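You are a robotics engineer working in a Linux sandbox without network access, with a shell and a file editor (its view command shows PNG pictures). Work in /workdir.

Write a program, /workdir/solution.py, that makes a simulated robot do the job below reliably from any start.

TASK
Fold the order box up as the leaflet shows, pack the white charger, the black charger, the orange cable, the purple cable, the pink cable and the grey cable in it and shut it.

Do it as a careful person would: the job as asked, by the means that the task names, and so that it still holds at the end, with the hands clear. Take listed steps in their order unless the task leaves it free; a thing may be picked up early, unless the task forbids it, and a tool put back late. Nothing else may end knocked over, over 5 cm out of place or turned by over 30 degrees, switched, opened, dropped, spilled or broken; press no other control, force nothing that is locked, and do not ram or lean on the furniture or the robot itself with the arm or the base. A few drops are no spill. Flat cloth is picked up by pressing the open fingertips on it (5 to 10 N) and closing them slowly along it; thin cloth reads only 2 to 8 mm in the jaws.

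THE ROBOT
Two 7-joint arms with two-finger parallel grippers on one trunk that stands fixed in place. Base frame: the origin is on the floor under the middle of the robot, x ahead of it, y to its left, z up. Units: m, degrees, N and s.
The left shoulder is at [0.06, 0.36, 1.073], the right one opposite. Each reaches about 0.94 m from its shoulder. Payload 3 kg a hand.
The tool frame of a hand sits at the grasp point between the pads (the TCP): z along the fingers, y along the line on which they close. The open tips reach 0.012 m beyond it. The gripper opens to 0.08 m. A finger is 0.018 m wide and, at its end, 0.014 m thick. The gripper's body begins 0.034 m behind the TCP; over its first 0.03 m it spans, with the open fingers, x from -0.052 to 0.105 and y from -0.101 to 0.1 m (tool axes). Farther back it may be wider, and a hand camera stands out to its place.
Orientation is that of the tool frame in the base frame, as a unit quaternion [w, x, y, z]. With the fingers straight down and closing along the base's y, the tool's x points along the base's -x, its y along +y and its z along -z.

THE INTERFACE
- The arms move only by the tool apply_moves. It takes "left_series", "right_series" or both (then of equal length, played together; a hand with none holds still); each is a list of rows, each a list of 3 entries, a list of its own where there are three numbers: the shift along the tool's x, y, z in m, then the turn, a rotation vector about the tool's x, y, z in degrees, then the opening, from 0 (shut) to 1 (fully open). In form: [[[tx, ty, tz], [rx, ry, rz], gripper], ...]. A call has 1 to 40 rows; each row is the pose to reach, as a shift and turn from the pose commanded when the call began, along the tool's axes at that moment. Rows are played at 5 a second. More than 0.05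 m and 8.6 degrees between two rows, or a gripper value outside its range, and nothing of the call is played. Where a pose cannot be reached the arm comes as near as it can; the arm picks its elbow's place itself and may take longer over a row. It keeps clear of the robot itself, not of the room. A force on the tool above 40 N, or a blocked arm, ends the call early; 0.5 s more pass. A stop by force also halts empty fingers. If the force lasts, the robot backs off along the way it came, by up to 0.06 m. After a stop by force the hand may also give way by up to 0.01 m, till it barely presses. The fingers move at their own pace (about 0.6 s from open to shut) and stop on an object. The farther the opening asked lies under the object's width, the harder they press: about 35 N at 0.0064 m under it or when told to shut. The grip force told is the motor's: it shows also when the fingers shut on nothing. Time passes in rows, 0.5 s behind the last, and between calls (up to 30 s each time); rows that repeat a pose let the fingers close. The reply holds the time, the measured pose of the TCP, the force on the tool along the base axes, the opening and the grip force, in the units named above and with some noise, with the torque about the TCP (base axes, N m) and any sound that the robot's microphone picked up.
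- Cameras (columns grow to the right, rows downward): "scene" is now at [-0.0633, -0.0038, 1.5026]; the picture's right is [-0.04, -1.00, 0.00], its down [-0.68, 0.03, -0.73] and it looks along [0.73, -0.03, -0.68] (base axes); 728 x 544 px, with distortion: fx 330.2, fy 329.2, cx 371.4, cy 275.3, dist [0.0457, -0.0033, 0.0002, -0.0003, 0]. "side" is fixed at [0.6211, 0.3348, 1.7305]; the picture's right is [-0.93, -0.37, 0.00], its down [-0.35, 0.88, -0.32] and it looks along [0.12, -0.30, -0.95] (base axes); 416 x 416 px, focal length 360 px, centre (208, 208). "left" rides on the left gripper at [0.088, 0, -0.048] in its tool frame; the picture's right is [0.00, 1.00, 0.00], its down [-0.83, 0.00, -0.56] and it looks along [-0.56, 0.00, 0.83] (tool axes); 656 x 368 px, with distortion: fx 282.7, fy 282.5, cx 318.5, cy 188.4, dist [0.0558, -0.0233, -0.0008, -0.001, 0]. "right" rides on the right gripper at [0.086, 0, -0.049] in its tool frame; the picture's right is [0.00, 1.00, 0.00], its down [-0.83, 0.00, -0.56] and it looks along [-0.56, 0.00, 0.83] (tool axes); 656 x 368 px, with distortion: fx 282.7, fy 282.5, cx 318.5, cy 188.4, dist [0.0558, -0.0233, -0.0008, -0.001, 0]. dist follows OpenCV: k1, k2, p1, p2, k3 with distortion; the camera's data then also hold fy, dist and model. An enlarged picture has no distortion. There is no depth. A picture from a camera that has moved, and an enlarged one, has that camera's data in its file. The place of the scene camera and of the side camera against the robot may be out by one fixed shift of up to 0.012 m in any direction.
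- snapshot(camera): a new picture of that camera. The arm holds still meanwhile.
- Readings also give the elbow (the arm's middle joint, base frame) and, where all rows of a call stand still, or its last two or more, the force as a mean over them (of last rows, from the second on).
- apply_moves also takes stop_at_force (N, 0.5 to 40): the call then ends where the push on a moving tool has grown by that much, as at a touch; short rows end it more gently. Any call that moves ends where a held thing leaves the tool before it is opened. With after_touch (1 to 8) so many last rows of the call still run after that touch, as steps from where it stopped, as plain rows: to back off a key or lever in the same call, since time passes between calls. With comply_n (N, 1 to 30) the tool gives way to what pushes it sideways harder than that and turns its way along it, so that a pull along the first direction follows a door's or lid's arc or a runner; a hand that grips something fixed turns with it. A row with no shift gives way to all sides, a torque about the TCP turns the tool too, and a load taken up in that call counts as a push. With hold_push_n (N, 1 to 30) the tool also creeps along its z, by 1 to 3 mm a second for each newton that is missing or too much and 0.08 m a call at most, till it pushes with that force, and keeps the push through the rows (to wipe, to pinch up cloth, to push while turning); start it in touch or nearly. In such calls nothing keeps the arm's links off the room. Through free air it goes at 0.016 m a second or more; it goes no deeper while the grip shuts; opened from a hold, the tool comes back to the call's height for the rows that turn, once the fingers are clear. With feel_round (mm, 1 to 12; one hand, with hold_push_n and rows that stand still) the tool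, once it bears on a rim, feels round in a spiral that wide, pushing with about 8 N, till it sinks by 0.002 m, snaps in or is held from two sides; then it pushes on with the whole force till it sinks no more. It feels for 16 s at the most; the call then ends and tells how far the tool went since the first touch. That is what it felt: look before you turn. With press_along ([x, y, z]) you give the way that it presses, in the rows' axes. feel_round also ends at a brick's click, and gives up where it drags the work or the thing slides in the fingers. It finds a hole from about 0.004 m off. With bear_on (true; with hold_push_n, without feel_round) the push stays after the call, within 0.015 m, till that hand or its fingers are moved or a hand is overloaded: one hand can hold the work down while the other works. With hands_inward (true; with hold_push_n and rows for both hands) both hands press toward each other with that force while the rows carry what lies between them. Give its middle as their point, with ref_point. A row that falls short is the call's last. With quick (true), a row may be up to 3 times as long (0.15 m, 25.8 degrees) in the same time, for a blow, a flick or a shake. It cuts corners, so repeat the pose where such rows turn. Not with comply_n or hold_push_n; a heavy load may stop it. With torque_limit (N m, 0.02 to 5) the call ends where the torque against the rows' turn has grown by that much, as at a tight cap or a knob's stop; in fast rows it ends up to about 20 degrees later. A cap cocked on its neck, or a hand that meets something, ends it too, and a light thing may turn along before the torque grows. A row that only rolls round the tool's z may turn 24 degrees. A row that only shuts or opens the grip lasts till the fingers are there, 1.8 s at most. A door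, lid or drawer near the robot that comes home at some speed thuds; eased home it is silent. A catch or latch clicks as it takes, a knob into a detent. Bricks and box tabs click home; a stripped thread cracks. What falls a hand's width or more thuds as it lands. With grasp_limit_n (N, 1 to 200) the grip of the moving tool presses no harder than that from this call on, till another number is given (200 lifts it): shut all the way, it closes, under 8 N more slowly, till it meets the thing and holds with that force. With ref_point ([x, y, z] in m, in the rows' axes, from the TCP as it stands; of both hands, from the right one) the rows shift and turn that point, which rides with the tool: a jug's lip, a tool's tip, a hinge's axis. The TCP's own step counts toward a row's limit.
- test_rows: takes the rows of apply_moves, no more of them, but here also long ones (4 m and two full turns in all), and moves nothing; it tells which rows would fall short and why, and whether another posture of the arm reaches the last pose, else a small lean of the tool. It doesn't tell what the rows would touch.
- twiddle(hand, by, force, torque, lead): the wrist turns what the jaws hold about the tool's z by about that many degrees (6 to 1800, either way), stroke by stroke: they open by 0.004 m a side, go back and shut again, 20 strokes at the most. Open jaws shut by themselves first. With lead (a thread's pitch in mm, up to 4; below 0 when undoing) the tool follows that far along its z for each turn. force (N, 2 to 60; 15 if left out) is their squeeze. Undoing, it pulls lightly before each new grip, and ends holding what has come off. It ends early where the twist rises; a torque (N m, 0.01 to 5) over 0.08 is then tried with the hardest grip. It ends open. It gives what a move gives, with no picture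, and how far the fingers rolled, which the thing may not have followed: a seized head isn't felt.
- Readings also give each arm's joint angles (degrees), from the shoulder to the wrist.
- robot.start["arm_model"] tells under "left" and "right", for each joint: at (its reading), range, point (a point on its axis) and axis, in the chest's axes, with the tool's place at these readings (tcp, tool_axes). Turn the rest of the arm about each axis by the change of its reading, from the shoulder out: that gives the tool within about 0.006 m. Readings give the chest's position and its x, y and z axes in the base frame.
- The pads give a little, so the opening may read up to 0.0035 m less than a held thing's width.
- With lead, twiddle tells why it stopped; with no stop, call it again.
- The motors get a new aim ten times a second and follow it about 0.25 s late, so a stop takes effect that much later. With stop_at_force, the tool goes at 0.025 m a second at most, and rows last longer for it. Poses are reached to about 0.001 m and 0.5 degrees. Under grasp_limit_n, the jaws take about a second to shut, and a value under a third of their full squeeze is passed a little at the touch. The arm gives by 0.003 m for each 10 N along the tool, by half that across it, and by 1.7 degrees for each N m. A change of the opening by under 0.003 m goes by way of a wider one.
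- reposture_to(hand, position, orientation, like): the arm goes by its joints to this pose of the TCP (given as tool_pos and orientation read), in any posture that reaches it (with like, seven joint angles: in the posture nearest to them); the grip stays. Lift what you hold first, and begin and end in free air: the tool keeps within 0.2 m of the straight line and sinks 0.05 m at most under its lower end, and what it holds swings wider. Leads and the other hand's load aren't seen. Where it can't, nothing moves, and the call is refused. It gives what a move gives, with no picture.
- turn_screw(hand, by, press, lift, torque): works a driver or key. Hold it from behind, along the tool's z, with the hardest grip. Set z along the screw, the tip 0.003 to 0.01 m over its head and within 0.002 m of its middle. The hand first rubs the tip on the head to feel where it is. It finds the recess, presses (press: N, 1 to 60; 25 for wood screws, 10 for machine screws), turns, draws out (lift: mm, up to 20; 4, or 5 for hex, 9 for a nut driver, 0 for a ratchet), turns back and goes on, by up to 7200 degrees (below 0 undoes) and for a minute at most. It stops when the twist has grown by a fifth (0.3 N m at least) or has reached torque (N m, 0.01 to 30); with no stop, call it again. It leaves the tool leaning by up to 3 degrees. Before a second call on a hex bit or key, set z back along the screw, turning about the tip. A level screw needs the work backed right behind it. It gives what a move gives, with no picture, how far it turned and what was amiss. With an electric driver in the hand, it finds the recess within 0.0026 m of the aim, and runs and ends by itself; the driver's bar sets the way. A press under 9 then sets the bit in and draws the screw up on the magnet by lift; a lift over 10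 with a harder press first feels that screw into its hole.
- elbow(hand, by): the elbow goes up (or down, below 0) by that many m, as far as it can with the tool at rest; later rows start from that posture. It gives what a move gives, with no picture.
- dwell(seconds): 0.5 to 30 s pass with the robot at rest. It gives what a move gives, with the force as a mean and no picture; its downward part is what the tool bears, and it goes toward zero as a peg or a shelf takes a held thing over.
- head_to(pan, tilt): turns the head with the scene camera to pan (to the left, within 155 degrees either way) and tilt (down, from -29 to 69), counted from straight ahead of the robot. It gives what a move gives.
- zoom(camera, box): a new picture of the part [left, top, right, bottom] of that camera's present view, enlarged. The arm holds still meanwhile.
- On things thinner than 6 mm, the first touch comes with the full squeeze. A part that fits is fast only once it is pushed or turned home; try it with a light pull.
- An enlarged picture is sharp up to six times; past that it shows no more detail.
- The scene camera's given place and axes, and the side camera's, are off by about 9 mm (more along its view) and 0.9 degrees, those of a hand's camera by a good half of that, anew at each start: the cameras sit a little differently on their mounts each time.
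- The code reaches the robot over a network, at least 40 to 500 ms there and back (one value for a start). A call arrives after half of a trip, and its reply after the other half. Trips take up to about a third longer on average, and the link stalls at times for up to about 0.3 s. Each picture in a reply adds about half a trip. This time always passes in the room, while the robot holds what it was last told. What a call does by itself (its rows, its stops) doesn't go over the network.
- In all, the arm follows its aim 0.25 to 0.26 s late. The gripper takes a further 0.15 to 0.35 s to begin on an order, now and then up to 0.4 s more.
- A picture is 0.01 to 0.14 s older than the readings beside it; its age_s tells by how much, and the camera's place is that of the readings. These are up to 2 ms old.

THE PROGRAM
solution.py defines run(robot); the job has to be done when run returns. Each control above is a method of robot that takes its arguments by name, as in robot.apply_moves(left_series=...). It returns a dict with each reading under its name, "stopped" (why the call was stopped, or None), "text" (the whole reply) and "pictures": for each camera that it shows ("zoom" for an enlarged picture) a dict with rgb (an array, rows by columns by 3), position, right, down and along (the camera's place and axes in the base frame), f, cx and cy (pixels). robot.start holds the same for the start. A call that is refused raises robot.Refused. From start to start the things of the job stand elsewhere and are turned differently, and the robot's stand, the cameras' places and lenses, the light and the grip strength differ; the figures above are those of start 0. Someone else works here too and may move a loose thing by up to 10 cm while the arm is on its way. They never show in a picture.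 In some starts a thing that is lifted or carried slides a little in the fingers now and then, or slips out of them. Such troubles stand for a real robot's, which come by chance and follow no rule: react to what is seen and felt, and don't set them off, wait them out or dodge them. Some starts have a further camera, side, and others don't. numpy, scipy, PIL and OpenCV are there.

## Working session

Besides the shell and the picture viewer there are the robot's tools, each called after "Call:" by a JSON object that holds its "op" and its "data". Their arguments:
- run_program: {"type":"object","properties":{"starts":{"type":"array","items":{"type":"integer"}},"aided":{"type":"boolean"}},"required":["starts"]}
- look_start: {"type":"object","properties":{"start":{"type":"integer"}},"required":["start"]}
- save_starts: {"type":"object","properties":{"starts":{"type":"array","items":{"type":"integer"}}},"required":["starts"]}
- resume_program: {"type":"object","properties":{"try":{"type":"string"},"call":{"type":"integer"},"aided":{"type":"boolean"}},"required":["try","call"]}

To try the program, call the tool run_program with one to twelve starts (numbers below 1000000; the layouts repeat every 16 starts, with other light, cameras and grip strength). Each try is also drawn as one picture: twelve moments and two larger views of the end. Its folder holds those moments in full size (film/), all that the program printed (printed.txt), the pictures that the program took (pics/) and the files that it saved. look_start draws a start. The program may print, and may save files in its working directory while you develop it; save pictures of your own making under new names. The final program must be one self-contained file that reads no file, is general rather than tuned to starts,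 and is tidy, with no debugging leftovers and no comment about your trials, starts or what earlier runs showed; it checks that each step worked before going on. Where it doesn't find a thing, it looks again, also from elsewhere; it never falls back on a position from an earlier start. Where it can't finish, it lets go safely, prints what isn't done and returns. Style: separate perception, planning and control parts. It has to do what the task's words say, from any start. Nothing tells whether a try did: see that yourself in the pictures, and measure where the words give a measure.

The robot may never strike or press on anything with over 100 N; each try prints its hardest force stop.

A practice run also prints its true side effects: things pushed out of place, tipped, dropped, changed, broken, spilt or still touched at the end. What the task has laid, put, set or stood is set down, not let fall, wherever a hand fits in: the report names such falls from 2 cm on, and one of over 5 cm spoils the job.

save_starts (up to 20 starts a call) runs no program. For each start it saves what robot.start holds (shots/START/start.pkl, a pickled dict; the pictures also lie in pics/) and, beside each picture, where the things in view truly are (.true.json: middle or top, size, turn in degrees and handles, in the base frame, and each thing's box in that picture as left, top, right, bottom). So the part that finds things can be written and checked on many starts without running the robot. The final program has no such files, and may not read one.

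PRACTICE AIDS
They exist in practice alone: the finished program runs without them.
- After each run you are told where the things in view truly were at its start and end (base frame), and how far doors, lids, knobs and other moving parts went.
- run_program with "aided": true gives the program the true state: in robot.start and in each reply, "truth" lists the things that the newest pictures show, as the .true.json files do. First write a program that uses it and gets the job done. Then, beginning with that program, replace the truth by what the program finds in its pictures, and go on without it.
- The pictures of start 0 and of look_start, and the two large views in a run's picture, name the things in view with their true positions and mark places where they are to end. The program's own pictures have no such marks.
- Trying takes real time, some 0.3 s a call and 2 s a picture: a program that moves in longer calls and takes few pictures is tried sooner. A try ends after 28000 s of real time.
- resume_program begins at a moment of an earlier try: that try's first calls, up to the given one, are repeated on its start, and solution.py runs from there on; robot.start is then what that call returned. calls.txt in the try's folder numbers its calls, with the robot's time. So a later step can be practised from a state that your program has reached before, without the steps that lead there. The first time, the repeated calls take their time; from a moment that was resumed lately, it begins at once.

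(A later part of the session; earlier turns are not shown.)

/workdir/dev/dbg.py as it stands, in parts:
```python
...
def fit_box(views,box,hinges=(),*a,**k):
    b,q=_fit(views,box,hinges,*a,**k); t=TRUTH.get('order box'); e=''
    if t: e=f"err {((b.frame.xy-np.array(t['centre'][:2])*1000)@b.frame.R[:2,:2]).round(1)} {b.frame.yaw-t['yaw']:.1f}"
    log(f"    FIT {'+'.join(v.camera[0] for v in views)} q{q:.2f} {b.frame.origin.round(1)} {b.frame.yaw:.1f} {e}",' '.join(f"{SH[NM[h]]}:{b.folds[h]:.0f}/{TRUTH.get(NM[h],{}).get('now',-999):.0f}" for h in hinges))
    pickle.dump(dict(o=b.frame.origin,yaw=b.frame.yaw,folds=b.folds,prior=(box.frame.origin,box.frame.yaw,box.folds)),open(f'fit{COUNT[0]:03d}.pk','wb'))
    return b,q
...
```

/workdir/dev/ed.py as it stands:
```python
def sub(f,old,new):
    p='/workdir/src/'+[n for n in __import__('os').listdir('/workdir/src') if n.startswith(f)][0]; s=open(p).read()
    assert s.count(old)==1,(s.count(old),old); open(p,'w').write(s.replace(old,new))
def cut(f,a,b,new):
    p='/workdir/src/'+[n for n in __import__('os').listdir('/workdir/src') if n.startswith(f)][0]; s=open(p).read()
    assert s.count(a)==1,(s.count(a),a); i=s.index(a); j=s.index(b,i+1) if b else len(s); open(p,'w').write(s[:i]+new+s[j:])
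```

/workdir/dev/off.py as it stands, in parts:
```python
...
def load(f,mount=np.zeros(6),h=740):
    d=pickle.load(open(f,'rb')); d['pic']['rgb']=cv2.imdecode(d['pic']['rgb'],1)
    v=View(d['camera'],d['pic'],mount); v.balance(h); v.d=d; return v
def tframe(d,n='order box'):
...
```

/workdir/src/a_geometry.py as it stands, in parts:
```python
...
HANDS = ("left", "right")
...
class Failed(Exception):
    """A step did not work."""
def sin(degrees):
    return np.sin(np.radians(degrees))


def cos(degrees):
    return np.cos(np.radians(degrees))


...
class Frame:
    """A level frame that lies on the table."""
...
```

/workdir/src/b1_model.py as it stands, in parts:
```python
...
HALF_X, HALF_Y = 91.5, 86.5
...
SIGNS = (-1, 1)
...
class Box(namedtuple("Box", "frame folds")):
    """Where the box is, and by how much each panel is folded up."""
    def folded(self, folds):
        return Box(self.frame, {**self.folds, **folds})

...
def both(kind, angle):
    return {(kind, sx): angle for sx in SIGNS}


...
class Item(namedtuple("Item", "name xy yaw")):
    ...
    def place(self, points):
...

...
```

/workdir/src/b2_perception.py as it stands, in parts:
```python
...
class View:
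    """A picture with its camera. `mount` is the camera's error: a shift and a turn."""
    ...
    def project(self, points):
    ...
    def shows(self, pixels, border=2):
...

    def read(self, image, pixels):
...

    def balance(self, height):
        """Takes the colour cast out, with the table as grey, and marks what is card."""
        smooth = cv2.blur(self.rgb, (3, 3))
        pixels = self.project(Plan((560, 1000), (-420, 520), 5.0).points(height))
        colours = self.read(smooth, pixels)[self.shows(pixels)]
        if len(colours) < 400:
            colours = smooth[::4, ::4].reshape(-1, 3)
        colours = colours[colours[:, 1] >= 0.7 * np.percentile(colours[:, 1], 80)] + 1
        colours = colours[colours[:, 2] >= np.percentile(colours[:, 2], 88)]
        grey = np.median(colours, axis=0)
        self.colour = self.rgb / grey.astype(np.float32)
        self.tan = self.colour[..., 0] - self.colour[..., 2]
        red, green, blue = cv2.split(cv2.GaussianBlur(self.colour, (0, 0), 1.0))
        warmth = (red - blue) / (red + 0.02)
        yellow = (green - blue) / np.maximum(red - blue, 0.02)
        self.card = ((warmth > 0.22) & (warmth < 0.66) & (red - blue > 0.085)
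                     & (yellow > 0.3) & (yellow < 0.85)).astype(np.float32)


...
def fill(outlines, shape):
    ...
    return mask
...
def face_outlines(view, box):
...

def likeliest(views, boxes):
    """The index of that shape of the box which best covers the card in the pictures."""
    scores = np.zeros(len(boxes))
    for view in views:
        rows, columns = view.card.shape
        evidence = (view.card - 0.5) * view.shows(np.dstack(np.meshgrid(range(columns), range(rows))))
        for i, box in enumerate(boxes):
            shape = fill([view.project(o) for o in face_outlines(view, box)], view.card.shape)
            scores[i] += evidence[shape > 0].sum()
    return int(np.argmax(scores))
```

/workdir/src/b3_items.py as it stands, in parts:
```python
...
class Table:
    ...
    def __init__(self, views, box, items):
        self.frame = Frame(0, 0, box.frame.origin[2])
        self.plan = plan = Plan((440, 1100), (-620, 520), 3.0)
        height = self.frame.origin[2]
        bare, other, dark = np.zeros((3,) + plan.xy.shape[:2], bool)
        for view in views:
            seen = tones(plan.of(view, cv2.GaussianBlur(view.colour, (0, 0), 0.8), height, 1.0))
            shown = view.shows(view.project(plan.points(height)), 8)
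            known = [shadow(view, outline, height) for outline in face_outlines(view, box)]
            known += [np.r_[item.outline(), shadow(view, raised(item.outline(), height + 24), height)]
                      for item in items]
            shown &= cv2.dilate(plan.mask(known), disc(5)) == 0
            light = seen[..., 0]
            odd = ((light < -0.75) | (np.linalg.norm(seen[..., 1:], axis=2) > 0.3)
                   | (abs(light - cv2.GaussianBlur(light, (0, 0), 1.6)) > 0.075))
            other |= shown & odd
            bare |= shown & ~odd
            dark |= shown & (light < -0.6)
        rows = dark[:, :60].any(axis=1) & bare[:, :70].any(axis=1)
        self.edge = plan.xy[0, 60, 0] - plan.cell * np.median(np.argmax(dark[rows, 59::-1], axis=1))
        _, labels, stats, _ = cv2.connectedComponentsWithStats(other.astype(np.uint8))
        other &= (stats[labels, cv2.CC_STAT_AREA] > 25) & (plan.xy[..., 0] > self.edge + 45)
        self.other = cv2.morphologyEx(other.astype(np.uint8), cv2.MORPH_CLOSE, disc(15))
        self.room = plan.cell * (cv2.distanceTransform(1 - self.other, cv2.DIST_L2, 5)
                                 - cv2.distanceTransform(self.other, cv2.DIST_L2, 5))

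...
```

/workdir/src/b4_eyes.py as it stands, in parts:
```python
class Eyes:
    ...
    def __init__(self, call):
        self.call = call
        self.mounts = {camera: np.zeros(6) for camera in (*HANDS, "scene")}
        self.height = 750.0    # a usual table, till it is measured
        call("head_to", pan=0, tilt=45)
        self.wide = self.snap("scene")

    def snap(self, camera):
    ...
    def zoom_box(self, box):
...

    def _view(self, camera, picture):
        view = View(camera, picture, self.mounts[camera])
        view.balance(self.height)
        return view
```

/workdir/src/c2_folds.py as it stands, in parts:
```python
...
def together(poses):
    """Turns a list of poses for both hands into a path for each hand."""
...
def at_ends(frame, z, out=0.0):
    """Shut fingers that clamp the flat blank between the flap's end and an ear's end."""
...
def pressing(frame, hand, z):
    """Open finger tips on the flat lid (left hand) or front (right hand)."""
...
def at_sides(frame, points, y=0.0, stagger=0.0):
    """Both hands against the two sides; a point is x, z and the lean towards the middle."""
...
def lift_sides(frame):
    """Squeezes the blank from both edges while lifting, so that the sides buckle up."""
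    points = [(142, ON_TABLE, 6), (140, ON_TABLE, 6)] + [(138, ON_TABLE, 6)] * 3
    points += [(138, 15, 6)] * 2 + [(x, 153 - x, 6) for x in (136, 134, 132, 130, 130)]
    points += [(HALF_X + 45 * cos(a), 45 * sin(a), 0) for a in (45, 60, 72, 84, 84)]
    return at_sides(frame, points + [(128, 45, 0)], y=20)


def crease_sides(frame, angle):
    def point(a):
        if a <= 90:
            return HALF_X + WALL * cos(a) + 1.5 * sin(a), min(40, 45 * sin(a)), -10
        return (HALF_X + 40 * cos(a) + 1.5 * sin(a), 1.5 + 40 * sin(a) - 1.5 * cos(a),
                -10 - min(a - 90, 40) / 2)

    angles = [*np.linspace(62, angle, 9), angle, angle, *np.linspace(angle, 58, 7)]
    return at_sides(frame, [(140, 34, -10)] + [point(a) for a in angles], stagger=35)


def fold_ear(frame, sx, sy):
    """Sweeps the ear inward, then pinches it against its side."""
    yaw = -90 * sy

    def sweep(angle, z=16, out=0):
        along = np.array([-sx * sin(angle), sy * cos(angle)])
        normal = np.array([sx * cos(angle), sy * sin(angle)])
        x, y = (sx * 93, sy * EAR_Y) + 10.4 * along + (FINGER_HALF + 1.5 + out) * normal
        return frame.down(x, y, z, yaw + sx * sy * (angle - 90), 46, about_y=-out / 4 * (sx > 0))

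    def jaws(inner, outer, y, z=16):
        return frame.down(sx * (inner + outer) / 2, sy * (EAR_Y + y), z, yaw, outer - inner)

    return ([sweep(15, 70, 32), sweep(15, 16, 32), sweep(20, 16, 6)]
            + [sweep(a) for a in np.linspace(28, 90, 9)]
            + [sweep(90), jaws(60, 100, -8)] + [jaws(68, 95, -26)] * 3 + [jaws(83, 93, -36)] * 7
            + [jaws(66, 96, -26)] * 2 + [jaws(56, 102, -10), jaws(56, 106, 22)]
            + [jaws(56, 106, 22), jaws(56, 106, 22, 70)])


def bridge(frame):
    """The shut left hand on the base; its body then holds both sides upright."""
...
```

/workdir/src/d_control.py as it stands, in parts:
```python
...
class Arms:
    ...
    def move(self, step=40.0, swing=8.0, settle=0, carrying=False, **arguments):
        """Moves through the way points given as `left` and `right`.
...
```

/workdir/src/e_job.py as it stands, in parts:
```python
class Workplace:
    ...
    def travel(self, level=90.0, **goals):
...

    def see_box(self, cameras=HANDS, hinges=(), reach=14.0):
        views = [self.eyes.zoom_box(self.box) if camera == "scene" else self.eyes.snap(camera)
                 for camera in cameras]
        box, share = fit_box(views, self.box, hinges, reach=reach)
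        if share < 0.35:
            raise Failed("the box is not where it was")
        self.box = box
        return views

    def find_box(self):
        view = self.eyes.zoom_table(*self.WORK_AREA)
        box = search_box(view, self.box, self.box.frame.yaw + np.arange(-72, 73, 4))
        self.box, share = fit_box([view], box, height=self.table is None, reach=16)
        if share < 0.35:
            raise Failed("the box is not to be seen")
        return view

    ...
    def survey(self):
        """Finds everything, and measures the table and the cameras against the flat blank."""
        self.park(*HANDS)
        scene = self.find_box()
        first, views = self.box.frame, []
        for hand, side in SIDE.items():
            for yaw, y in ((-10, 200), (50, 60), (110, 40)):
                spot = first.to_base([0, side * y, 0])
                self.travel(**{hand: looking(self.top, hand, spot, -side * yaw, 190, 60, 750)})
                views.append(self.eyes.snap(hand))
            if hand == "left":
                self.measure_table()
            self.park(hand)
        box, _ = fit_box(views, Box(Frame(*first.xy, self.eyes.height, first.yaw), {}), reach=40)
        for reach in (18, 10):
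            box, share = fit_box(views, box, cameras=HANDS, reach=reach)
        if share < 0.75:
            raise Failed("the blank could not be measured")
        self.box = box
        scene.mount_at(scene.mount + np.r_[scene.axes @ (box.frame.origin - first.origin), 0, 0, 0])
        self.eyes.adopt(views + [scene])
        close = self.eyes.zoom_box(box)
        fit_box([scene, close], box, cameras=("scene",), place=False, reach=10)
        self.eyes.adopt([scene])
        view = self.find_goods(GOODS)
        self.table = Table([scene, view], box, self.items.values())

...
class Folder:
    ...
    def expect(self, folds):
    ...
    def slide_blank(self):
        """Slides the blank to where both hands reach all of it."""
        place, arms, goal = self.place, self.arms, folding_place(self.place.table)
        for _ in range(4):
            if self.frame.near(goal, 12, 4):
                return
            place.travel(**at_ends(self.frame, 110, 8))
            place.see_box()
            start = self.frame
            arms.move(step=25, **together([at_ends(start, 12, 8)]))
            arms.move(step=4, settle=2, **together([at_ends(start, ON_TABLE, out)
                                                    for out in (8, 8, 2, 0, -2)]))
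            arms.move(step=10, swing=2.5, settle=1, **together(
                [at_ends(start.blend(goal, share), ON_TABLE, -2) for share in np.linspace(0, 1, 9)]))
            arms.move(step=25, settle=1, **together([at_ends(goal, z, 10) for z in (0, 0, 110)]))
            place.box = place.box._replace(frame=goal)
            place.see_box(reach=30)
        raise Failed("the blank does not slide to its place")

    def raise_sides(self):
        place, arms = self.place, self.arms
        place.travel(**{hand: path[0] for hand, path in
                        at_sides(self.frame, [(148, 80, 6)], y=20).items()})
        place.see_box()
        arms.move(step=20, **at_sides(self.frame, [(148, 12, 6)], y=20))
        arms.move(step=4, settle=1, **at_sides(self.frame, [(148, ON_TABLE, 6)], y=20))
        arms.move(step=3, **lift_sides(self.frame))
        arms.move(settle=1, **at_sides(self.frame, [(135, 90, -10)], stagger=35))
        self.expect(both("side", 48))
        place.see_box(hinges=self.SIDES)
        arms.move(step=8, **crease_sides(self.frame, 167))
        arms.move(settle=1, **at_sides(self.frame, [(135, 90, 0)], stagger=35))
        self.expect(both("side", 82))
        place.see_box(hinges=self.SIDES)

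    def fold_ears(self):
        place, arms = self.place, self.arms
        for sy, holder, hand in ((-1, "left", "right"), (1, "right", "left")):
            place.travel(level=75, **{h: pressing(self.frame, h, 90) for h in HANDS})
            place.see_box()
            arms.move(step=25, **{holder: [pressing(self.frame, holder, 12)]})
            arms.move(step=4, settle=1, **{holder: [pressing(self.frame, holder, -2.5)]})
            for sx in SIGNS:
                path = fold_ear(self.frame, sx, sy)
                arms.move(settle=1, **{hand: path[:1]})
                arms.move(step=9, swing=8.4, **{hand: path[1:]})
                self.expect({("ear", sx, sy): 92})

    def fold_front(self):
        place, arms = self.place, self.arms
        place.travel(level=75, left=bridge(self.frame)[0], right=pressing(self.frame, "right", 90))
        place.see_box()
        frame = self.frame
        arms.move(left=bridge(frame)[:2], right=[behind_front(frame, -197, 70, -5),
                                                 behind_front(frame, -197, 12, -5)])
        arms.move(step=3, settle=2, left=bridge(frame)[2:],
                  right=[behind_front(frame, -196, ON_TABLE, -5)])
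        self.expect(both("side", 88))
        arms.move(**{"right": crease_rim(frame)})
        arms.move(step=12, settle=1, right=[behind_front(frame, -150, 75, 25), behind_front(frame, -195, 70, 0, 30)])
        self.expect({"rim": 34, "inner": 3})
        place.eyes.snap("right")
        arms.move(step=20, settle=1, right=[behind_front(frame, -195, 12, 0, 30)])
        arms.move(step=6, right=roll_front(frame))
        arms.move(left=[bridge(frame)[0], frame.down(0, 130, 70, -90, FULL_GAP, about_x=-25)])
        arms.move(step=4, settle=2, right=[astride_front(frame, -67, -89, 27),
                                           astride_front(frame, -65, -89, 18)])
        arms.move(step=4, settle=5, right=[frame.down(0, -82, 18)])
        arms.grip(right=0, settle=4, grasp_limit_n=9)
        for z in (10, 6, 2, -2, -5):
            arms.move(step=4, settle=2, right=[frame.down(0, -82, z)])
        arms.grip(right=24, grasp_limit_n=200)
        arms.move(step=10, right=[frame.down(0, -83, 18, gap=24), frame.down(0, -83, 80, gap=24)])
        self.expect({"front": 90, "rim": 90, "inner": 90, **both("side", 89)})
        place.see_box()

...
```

```bash
cd /workdir && python3 - <<'E'
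exec(open('/workdir/dev/ed.py').read())
sub('b2','''    def balance(self, height):
        """Takes the colour cast out, with the table as grey, and marks what is card."""
''','''    def grey(self, height):
        """The colour of the table in this picture."""
''')
sub('b2','''        grey = np.median(colours, axis=0)
''','''        return np.median(colours, axis=0)

    def balance(self, grey):
        """Takes the colour cast out, and marks what is card."""
''')
cut('b4','    def _view',None,'''    def balance(self, view):
        view.balance(np.median(self.casts[view.camera], axis=0) * view.grey(self.height)[1])

    def _view(self, camera, picture):
        view = View(camera, picture, self.mounts[camera])
        if len(self.casts[camera]) < 5:
            grey = view.grey(self.height)
            self.casts[camera].append(grey / grey[1])
        self.balance(view)
        return view


''')
sub('b4','''        self.height = 750.0''','''        self.casts = {camera: [] for camera in self.mounts}
        self.height = 750.0''')
sub('e','''        box, _ = fit_box(views, Box(Frame(*first.xy''','''        for view in views:
            self.eyes.balance(view)
        box, _ = fit_box(views, Box(Frame(*first.xy''')
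sub('e','((-10, 200), (50, 60), (110, 40))','((-10, 150), (50, 60), (110, 40))')
cut('b2','def likeliest',None,'''def scan_fold(views, box, name, angles):
    """The box with that hinge at the angle at which it best covers the card in the pictures.

    Among angles that look alike, the one nearest to the present angle is taken.
    """
    angles = sorted(angles, key=lambda angle: abs(angle - box.folds.get(name, 0.0)))
    boxes = [box] + [box.folded({name: float(angle)}) for angle in angles]
    scores = np.zeros(len(boxes))
    for view in views:
        rows, columns = view.card.shape
        evidence = (view.card - 0.5) * view.shows(np.dstack(np.meshgrid(range(columns), range(rows))))
        area = (np.linalg.norm(view.position - box.frame.origin) / view.picture["f"]) ** 2
        for i, option in enumerate(boxes):
            shape = fill([view.project(o) for o in face_outlines(view, option)], view.card.shape)
            scores[i] += area * evidence[shape > 0].sum()
    return boxes[int(np.argmax(scores > scores.max() - 100))]


''')
cut('e','    def see_box','    def find_box','''    def see_box(self, cameras=HANDS, hinges=(), reach=14.0):
        """Measures the box's place and the named hinges."""
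        views = [self.eyes.zoom_box(self.box) if camera == "scene" else self.eyes.snap(camera)
                 for camera in cameras]
        box, share = fit_box(views, self.box, reach=reach)
        if hinges:
            for name in hinges:
                box = scan_fold(views, box, name, range(0, 121, 8))
            box, share = fit_box(views, box, hinges, reach=10)
        if share < 0.45:
            raise Failed("the box is not as it should be")
        self.box = box
        return views

''')
sub('e','''            arms.move(step=25, settle=1, **together([at_ends(goal, z, 10) for z in (0, 0, 110)]))
''','''            arms.move(step=3, **together([at_ends(goal, 0, 4), at_ends(goal, 8, 8)]))
            arms.move(step=25, settle=1, **together([at_ends(goal, 110, 8)]))
''')
cut('c2','def crease_sides','def fold_ear','''def crease_sides(frame, angle):
    """Pushes the half raised sides from outside, up and far over."""
    def point(a):
        if a <= 90:
            return HALF_X + 45 * cos(a) + 1.5 * sin(a), min(40, 43 * sin(a)), -10
        return (HALF_X + 40 * cos(a) + 1.5 * sin(a), 1.5 + 40 * sin(a) - 1.5 * cos(a),
                -10 - min(a - 90, 40) / 2)

    angles = [*np.linspace(20, angle, 13), angle, angle, *np.linspace(angle, 70, 7)]
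    return at_sides(frame, [(160, 45, -5), (160, 14, -5), (160, 14, -5)]
                    + [point(a) for a in angles] + [(125, 40, -10)], stagger=35)


''')
sub('c2','[(128, 45, 0)]','[(150, 45, 0)]')
cut('e','''        arms.move(settle=1, **at_sides(self.frame, [(135, 90, -10)], stagger=35))''','    def fold_ears','''        arms.move(step=9, **crease_sides(self.frame, 167))
        self.expect(both("side", 82))
        self.look_from_ends(self.SIDES)
        self.require(self.SIDES, 70, "the sides do not stand")

    def look_from_ends(self, hinges=()):
        self.place.travel(level=80, **{hand: pressing(self.frame, hand, 100) for hand in HANDS})
        return self.place.see_box(hinges=hinges, reach=25)

    def require(self, hinges, least, trouble):
        if min(self.place.box.folds.get(name, 0.0) for name in hinges) < least:
            raise Failed(trouble)

''')
sub('e','''            place.travel(level=75, **{h: pressing(self.frame, h, 90) for h in HANDS})
            place.see_box()
''','')
sub('e','''                self.expect({("ear", sx, sy): 92})
''','''                self.expect({("ear", sx, sy): 92})
            arms.move(step=4, **{holder: [pressing(self.frame, holder, 8)]})
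            self.look_from_ends(self.SIDES + [("ear", sx, sy) for sx in SIGNS])
''')
sub('e','''        place.travel(level=75, left=bridge(self.frame)[0], right=pressing(self.frame, "right", 90))
        place.see_box()
        frame = self.frame
''','''        frame = self.frame
''')
E
sed -i 's/v.balance(h)/v.balance(v.grey(h))/' dev/off.py; dev/mk
```

```text
(no output)
```

Call:
{"op": "run_program", "data": {"starts": [1,9,10,14], "aided": true}}

```text
start 1: the program ran to its end; ended at 206 s after 90 calls; force stops 1, the hardest at 40 N; side effects: none; picture: runs/047_start1/film.png
truly, at the start (base frame, m): order box middle [0.669, 0.149, 0.741], turned 2.0 degrees; white charger middle [0.869, 0.11, 0.752], turned 164.0 degrees; order box inside top [0.669, 0.15, 0.743], turned 2.0 degrees; black charger middle [0.734, -0.145, 0.752], turned -77.0 degrees; orange cable middle [0.653, -0.133, 0.749], turned -156.0 degrees; purple cable middle [0.727, -0.284, 0.749], turned -46.0 degrees; pink cable middle [0.868, -0.15, 0.749], turned 40.0 degrees; grey cable middle [0.833, -0.068, 0.749], turned -165.0 degrees; order box left back ear middle [0.548, 0.255, 0.741], turned to 0.0 degrees (shut 90.0, open 0.0); order box left side middle [0.553, 0.144, 0.741], turned to 0.0 degrees (shut 90.0, open 0.0); order box back wall middle [0.665, 0.26, 0.741], turned to -0.0 degrees (shut 90.0, open 0.0); order box left lid wing middle [0.554, 0.365, 0.741], turned to 0.0 degrees (shut 90.0, open 0.0); order box lid middle [0.66, 0.367, 0.741], turned to 0.0 degrees (shut 90.0, open 0.0); order box left front ear middle [0.558, 0.031, 0.741], turned to -0.0 degrees (shut 90.0, open 0.0); order box right back ear middle [0.781, 0.265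, 0.741], turned to 0.0 degrees (shut 90.0, open 0.0); order box front wall middle [0.674, 0.037, 0.741], turned to -0.0 degrees (shut 90.0, open 0.0)
truly, at the end (base frame, m): order box middle [0.67, 0.148, 0.741], turned 2.0 degrees; white charger middle [0.677, -0.387, 0.752], turned 150.0 degrees; order box inside top [0.67, 0.15, 0.743], turned 2.0 degrees; black charger middle [0.805, -0.283, 0.752], turned -64.0 degrees; orange cable middle [0.643, -0.26, 0.749], turned -167.0 degrees; purple cable middle [0.727, -0.282, 0.749], turned -45.0 degrees; pink cable middle [0.645, -0.32, 0.749], turned 32.0 degrees; grey cable middle [0.729, -0.344, 0.749], turned 176.0 degrees; order box left front ear middle [0.559, 0.031, 0.742], turned to -0.0 degrees (shut 90.0, open 0.0); order box lid flap middle [0.657, 0.468, 0.741], turned to -0.0 degrees (shut 90.0, open 0.0); order box wall top middle [0.676, 0.008, 0.741], turned to -0.0 degrees (shut 90.0, open 0.0); order box inner wall middle [0.677, -0.02, 0.741], turned to -0.0 degrees (shut 90.0, open 0.0); order box front wall middle [0.675, 0.037, 0.741], turned to -0.0 degrees (shut 90.0, open 0.0); order box left lid wing middle [0.555, 0.365, 0.741], turned to 0.0 degrees (shut 90.0, open 0.0); order box lid middle [0.661, 0.367, 0.741], turned to -0.0 degrees (shut 90.0, open 0.0); order box left side middle [0.554, 0.144, 0.742], turned to 0.0 degrees (shut 90.0, open 0.0)
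truly, parts that move: order box left back ear turns from 90 (shut) to 0 (open) degrees: 0 at the start, 0 to 0 on the way, 0 at the end; order box left side turns from 90 (shut) to 0 (open) degrees: 0 at the start, 0 to 0 on the way, 0 at the end; order box back wall turns from 90 (shut) to 0 (open) degrees: -0 at the start, -0 to -0 on the way, 0 at the end; order box left lid wing turns from 90 (shut) to 0 (open) degrees: 0 at the start, 0 to 0 on the way, 0 at the end; order box lid turns from 90 (shut) to 0 (open) degrees: 0 at the start, 0 to 0 on the way, -0 at the end; order box left front ear turns from 90 (shut) to 0 (open) degrees: -0 at the start, -0 to -0 on the way, -0 at the end; order box right back ear turns from 90 (shut) to 0 (open) degrees: 0 at the start, 0 to 0 on the way, 0 at the end; order box front wall turns from 90 (shut) to 0 (open) degrees: -0 at the start, -0 to -0 on the way, -0 at the end
CRASH stopped in row 9 (right hand): the force on the tool passed its limit at 40 N (t

start 9: the program ran to its end; ended at 201 s after 77 calls; force stops 0; side effects: none; picture: runs/047_start9/film.png
truly, at the start (base frame, m): order box middle [0.695, 0.227, 0.741], turned -22.0 degrees; white charger middle [0.816, -0.101, 0.752], turned -56.0 degrees; order box inside top [0.696, 0.228, 0.743], turned -22.0 degrees; black charger middle [0.613, -0.188, 0.752], turned 154.0 degrees; orange cable middle [0.852, 0.0, 0.749], turned 84.0 degrees; purple cable middle [0.648, -0.05, 0.749], turned 171.0 degrees; pink cable middle [0.841, -0.229, 0.749], turned 25.0 degrees; grey cable middle [0.561, 0.004, 0.749], turned 110.0 degrees; order box left side middle [0.587, 0.27, 0.741], turned to 0.0 degrees (shut 90.0, open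 0.0); order box left front ear middle [0.545, 0.165, 0.741], turned to -0.0 degrees (shut 90.0, open 0.0); order box front wall middle [0.654, 0.123, 0.741], turned to -0.0 degrees (shut 90.0, open 0.0); order box left back ear middle [0.628, 0.373, 0.741], turned to 0.0 degrees (shut 90.0, open 0.0); order box back wall middle [0.736, 0.331, 0.741], turned to -0.0 degrees (shut 90.0, open 0.0); order box wall top middle [0.643, 0.096, 0.741], turned to -0.0 degrees (shut 90.0, open 0.0); order box inner wall middle [0.633, 0.07, 0.741], turned to -0.0 degrees (shut 90.0, open 0.0); order box right side middle [0.803, 0.184, 0.741], turned to 0.0 degrees (shut 90.0, open 0.0)
truly, at the end (base frame, m): order box middle [0.695, 0.227, 0.742], turned -22.0 degrees; white charger middle [0.717, -0.352, 0.752], turned -74.0 degrees; order box inside top [0.696, 0.228, 0.743], turned -22.0 degrees; black charger middle [0.605, -0.258, 0.752], turned 173.0 degrees; orange cable middle [0.863, -0.081, 0.749], turned 83.0 degrees; purple cable middle [0.771, -0.271, 0.749], turned 150.0 degrees; pink cable middle [0.799, -0.331, 0.749], turned 18.0 degrees; grey cable middle [0.688, -0.271, 0.749], turned 56.0 degrees; order box right front ear middle [0.762, 0.079, 0.742], turned to -0.0 degrees (shut 90.0, open 0.0); order box right side middle [0.804, 0.184, 0.742], turned to 0.0 degrees (shut 90.0, open 0.0); order box wall top middle [0.643, 0.096, 0.741], turned to -0.0 degrees (shut 90.0, open 0.0); order box inner wall middle [0.633, 0.07, 0.741], turned to -0.0 degrees (shut 90.0, open 0.0); box leaflet middle [1.01, 0.16, 0.873], turned -91.0 degrees; order box front wall middle [0.654, 0.123, 0.742], turned to 0.0 degrees (shut 90.0, open 0.0); order box right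 back ear middle [0.844, 0.287, 0.742], turned to 0.0 degrees (shut 90.0, open 0.0); order box left front ear middle [0.545, 0.165, 0.742], turned to -0.0 degrees (shut 90.0, open 0.0)
truly, parts that move: order box left side turns from 90 (shut) to 0 (open) degrees: 0 at the start, 0 to 0 on the way, 0 at the end; order box left front ear turns from 90 (shut) to 0 (open) degrees: -0 at the start, -0 to -0 on the way, -0 at the end; order box front wall turns from 90 (shut) to 0 (open) degrees: -0 at the start, -0 to -0 on the way, 0 at the end; order box left back ear turns from 90 (shut) to 0 (open) degrees: 0 at the start, 0 to 0 on the way, 0 at the end; order box back wall turns from 90 (shut) to 0 (open) degrees: -0 at the start, -0 to -0 on the way, -0 at the end; order box wall top turns from 90 (shut) to 0 (open) degrees: -0 at the start, -0 to -0 on the way, -0 at the end; order box inner wall turns from 90 (shut) to 0 (open) degrees: -0 at the start, -0 to -0 on the way, -0 at the end; order box right side turns from 90 (shut) to 0 (open) degrees: 0 at the start, 0 to 0 on the way, 0 at the end
CRASH the fingers met something above the orange cable

start 10: the program ran to its end; ended at 109 s after 49 calls; force stops 1, the hardest at 40 N; side effects: order box flap is still touched; order box left front ear is still touched; picture: runs/047_start10/film.png
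truly, at the start (base frame, m): order box middle [0.681, -0.045, 0.741], turned 0.0 degrees; white charger middle [0.688, -0.299, 0.752], turned 118.0 degrees; order box inside top [0.681, -0.043, 0.743], turned 0.0 degrees; black charger middle [0.863, -0.127, 0.752], turned -135.0 degrees; orange cable middle [0.602, -0.295, 0.749], turned -178.0 degrees; purple cable middle [0.838, -0.322, 0.749], turned 174.0 degrees; pink cable middle [0.866, -0.239, 0.749], turned -148.0 degrees; grey cable middle [0.668, -0.451, 0.749], turned 83.0 degrees; order box left front ear middle [0.565, -0.158, 0.741], turned to -0.0 degrees (shut 90.0, open 0.0); order box left back ear middle [0.564, 0.066, 0.741], turned to 0.0 degrees (shut 90.0, open 0.0); order box left side middle [0.564, -0.045, 0.741], turned to 0.0 degrees (shut 90.0, open 0.0); order box inner wall middle [0.682, -0.213, 0.741], turned to -0.0 degrees (shut 90.0, open 0.0); order box left lid wing middle [0.573, 0.176, 0.741], turned to 0.0 degrees (shut 90.0, open 0.0); order box wall top middle [0.682, -0.185, 0.741], turned to -0.0 degrees (shut 90.0, open 0.0); order box front wall middle [0.681, -0.157, 0.741], turned to -0.0 degrees (shut 90.0, open 0.0); order box back wall middle [0.68, 0.067, 0.741], turned to -0.0 degrees (shut 90.0, open 0.0)
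truly, at the end (base frame, m): order box middle [0.634, 0.034, 0.742], turned 16.0 degrees; white charger middle [0.688, -0.299, 0.752], turned 118.0 degrees; order box inside top [0.633, 0.035, 0.743], turned 16.0 degrees; black charger middle [0.758, -0.362, 0.752], turned -151.0 degrees; orange cable middle [0.602, -0.295, 0.749], turned -178.0 degrees; purple cable middle [0.838, -0.322, 0.749], turned 174.0 degrees; pink cable middle [0.796, -0.273, 0.749], turned -149.0 degrees; grey cable middle [0.668, -0.451, 0.749], turned 83.0 degrees; order box left front ear middle [0.551, -0.106, 0.742], turned to 0.0 degrees (shut 90.0, open 0.0); order box lid flap middle [0.548, 0.342, 0.742], turned to -0.0 degrees (shut 90.0, open 0.0); order box wall top middle [0.671, -0.101, 0.742], turned to 0.0 degrees (shut 90.0, open 0.0); order box inner wall middle [0.679, -0.128, 0.742], turned to 0.0 degrees (shut 90.0, open 0.0); order box front wall middle [0.663, -0.074, 0.742], turned to 0.0 degrees (shut 90.0, open 0.0); order box left lid wing middle [0.472, 0.219, 0.742], turned to 0.0 degrees (shut 90.0, open 0.0); order box lid middle [0.575, 0.244, 0.742], turned to 0.0 degrees (shut 90.0, open 0.0); order box left side middle [0.521, 0.002, 0.742], turned to 0.1 degrees (shut 90.0, open 0.0)
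truly, parts that move: order box left front ear turns from 90 (shut) to 0 (open) degrees: -0 at the start, -0 to -0 on the way, 0 at the end; order box left back ear turns from 90 (shut) to 0 (open) degrees: 0 at the start, 0 to 0 on the way, 0 at the end; order box left side turns from 90 (shut) to 0 (open) degrees: 0 at the start, 0 to 0.1 on the way, 0.1 at the end; order box inner wall turns from 90 (shut) to 0 (open) degrees: -0 at the start, -0 to -0 on the way, 0 at the end; order box left lid wing turns from 90 (shut) to 0 (open) degrees: 0 at the start, 0 to 0 on the way, 0 at the end; order box wall top turns from 90 (shut) to 0 (open) degrees: -0 at the start, -0 to -0 on the way, 0 at the end; order box front wall turns from 90 (shut) to 0 (open) degrees: -0 at the start, -0 to -0 on the way, 0 at the end; order box back wall turns from 90 (shut) to 0 (open) degrees: -0 at the start, -0 to -0 on the way, 0 at the end
CRASH stopped in row 23 (right hand): the force on the tool passed its limit at 40 N (

start 14: the program ran to its end; ended at 216 s after 91 calls; force stops 1, the hardest at 46 N; side effects: order box right side is still touched; order box left side is still touched; order box left front ear is still touched; picture: runs/047_start14/film.png
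truly, at the start (base frame, m): order box middle [0.689, 0.154, 0.741], turned 26.0 degrees; white charger middle [0.901, -0.146, 0.752], turned -48.0 degrees; order box inside top [0.688, 0.156, 0.743], turned 26.0 degrees; black charger middle [0.646, -0.146, 0.752], turned -139.0 degrees; orange cable middle [0.798, -0.096, 0.749], turned -156.0 degrees; purple cable middle [0.71, -0.232, 0.749], turned -53.0 degrees; pink cable middle [0.835, -0.251, 0.749], turned -173.0 degrees; grey cable middle [0.875, -0.031, 0.749], turned -66.0 degrees; order box back wall middle [0.64, 0.255, 0.741], turned to -0.0 degrees (shut 90.0, open 0.0); order box lid middle [0.593, 0.351, 0.741], turned to -0.0 degrees (shut 90.0, open 0.0); order box right back ear middle [0.745, 0.306, 0.741], turned to 0.0 degrees (shut 90.0, open 0.0); order box left back ear middle [0.536, 0.203, 0.741], turned to 0.0 degrees (shut 90.0, open 0.0); order box right lid wing middle [0.688, 0.4, 0.741], turned to 0.0 degrees (shut 90.0, open 0.0); order box left lid wing middle [0.496, 0.307, 0.741], turned to 0.0 degrees (shut 90.0, open 0.0); order box right side middle [0.794, 0.206, 0.741], turned to 0.0 degrees (shut 90.0, open 0.0); order box left side middle [0.584, 0.103, 0.741], turned to 0.0 degrees (shut 90.0, open 0.0)
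truly, at the end (base frame, m): order box middle [0.626, 0.046, 0.741], turned 20.0 degrees; white charger middle [0.797, -0.384, 0.752], turned -97.0 degrees; order box inside top [0.625, 0.048, 0.743], turned 20.0 degrees; black charger middle [0.632, -0.261, 0.752], turned -173.0 degrees; orange cable middle [0.798, -0.309, 0.749], turned -172.0 degrees; purple cable middle [0.714, -0.272, 0.749], turned -57.0 degrees; pink cable middle [0.835, -0.251, 0.749], turned -173.0 degrees; grey cable middle [0.743, -0.368, 0.749], turned -88.0 degrees; order box right side middle [0.695, 0.071, 0.759], turned to 135.5 degrees (shut 90.0, open 0.0); order box left side middle [0.559, 0.022, 0.757], turned to 142.3 degrees (shut 90.0, open 0.0); order box left front ear middle [0.592, -0.085, 0.763], turned to -15.2 degrees (shut 90.0, open 0.0); order box right back ear middle [0.657, 0.176, 0.759], turned to -1.1 degrees (shut 90.0, open 0.0); order box front wall middle [0.664, -0.059, 0.742], turned to 0.1 degrees (shut 90.0, open 0.0); order box back wall middle [0.588, 0.151, 0.741], turned to 0.0 degrees (shut 90.0, open 0.0); order box wall top middle [0.674, -0.086, 0.742], turned to -0.1 degrees (shut 90.0, open 0.0); order box right front ear middle [0.734, -0.034, 0.76], turned to -1.3 degrees (shut 90.0, open 0.0)
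truly, parts that move: order box back wall turns from 90 (shut) to 0 (open) degrees: -0 at the start, -0.2 to -0 on the way, 0 at the end; order box lid turns from 90 (shut) to 0 (open) degrees: -0 at the start, -0.1 to 0.2 on the way, 0.2 at the end; order box right back ear turns from 90 (shut) to 0 (open) degrees: 0 at the start, -1.1 to 0 on the way, -1.1 at the end; order box left back ear turns from 90 (shut) to 0 (open) degrees: 0 at the start, 0 to 0 on the way, 0 at the end; order box right lid wing turns from 90 (shut) to 0 (open) degrees: 0 at the start, 0 to 0 on the way, 0 at the end; order box left lid wing turns from 90 (shut) to 0 (open) degrees: 0 at the start, 0 to 0 on the way, -0 at the end; order box right side turns from 90 (shut) to 0 (open) degrees: 0 at the start, 0 to 135.5 on the way, 135.5 at the end; order box left side turns from 90 (shut) to 0 (open) degrees: 0 at the start, 0 to 142.3 on the way, 142.3 at the end
CRASH stopped in row 34 (right hand): the force on the tool passed its limit at 46 N (
```

```bash
cd /workdir; for s in 1 9 10 14; do echo == $s; dev/lg $s '!!|CRASH|ITEMS|Error|Stopped|Failed' | grep -v "as much as was asked" | cut -c1-170; dev/lg $s '^[0-9]' | tail -1 | cut -c1-200; done
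```

```text
== 1
 ITEMS whi:0.76[1. 1.]3 bla:0.75[3. 2.]-2 ora:0.78[3. 0.]0 pur:0.83[5. 2.]1 pin:0.81[4. 2.]1 gre:0.85[1. 2.]0
 ITEMS ora:0.76[1. 1.]0
 ITEMS bla:0.74[-0. 3.]0
 ITEMS gre:0.83[0. 1.]0
 ITEMS pin:0.76[1. 1.]3
 ITEMS whi:0.74[-0. 1.]3
 ITEMS whi:0.84[3. -0.]1
 !! ['stopped in row 9 (right hand): the force on the tool passed its limit at 40 N ']
CRASH t,ON_TABLE,out)
 raise Stopped(reply["stopped"])
<run_path>.Stopped: stopped in row 9 (right hand): the force on the tool passed its limit at 40 N 
90 t206 slide_blank:1490 B670,148,2 | l:-53,352,13 F-1,0,0 g0 r:-110,-154,13 F0,1,1 g0.3
== 9
 ITEMS whi:0.75[-0. 2.]-2 bla:0.67[4. 0.]3 ora:0.77[2. 1.]0 pur:0.80[2. 0.]1 pin:0.77[2. 2.]-1 gre:0.81[1. -1.]1
 ITEMS bla:0.80[3. -1.]0
 ITEMS gre:0.79[-1. -1.]-1
 ITEMS pur:0.79[1. 0.]0
 ITEMS pin:0.78[0. 0.]1
 ITEMS whi:0.80[-0. -0.]0
 ITEMS ora:0.81[2. 0.]2
CRASH ker.make_room(folding_place(place.table)),folder.slide_blank,
 raise Failed(f"the fingers met something above the {name}")
<run_path>.Failed: the fingers met something above the orange cable
77 t201 pick:1405 B695,227,-22 | r:226,-153,25 F0,1,-1 g79.9
== 10
 ITEMS whi:0.81[1. -1.]0 bla:0.70[1. -0.]2 ora:0.80[1. 0.]0 pur:0.78[0. 0.]1 pin:0.81[-1. 0.]0 gre:0.85[0. 0.]3
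 ITEMS pin:0.76[0. 0.]2
 ITEMS bla:0.76[4. 1.]0
 !! ['stopped in row 23 (right hand): the force on the tool passed its limit at 40 N ']
CRASH ~~~~~~~~~^^^^^^^^^^^^^^^^^^^^^^^^^^^^^^^^^^^^^^^^^^
 raise Stopped(reply["stopped"])
<run_path>.Stopped: stopped in row 23 (right hand): the force on the tool passed its limit at 40 N 
49 t109 slide_blank:1492 B634,34,16 | l:-51,349,13 F0,2,2 g0 r:-111,-150,14 F-1,-1,1 g0
== 14
 ITEMS whi:0.71[1. 3.]1 bla:0.71[4. 1.]2 ora:0.75[2. 2.]0 pur:0.83[4. 1.]1 pin:0.78[2. 2.]1 gre:0.84[1. 2.]2
 ITEMS bla:0.73[2. 3.]2
 ITEMS pur:0.83[1. 0.]-1
 ITEMS ora:0.78[0. 2.]0
 ITEMS whi:0.83[-1. 2.]1
 ITEMS gre:0.85[0. 1.]0
 !! ['stopped in row 34 (right hand): the force on the tool passed its limit at 46 N ']
CRASH ~~~~^^^^^^^
 raise Stopped(reply["stopped"])
<run_path>.Stopped: stopped in row 34 (right hand): the force on the tool passed its limit at 46 N 
91 t216 raise_sides:1508 B626,46,20 LS=142 RS=135 LFE=-15 | l:83,31,32 F5,1,3 g79.5 r:-66,-34,40 F-4,0,6 g79.8
```

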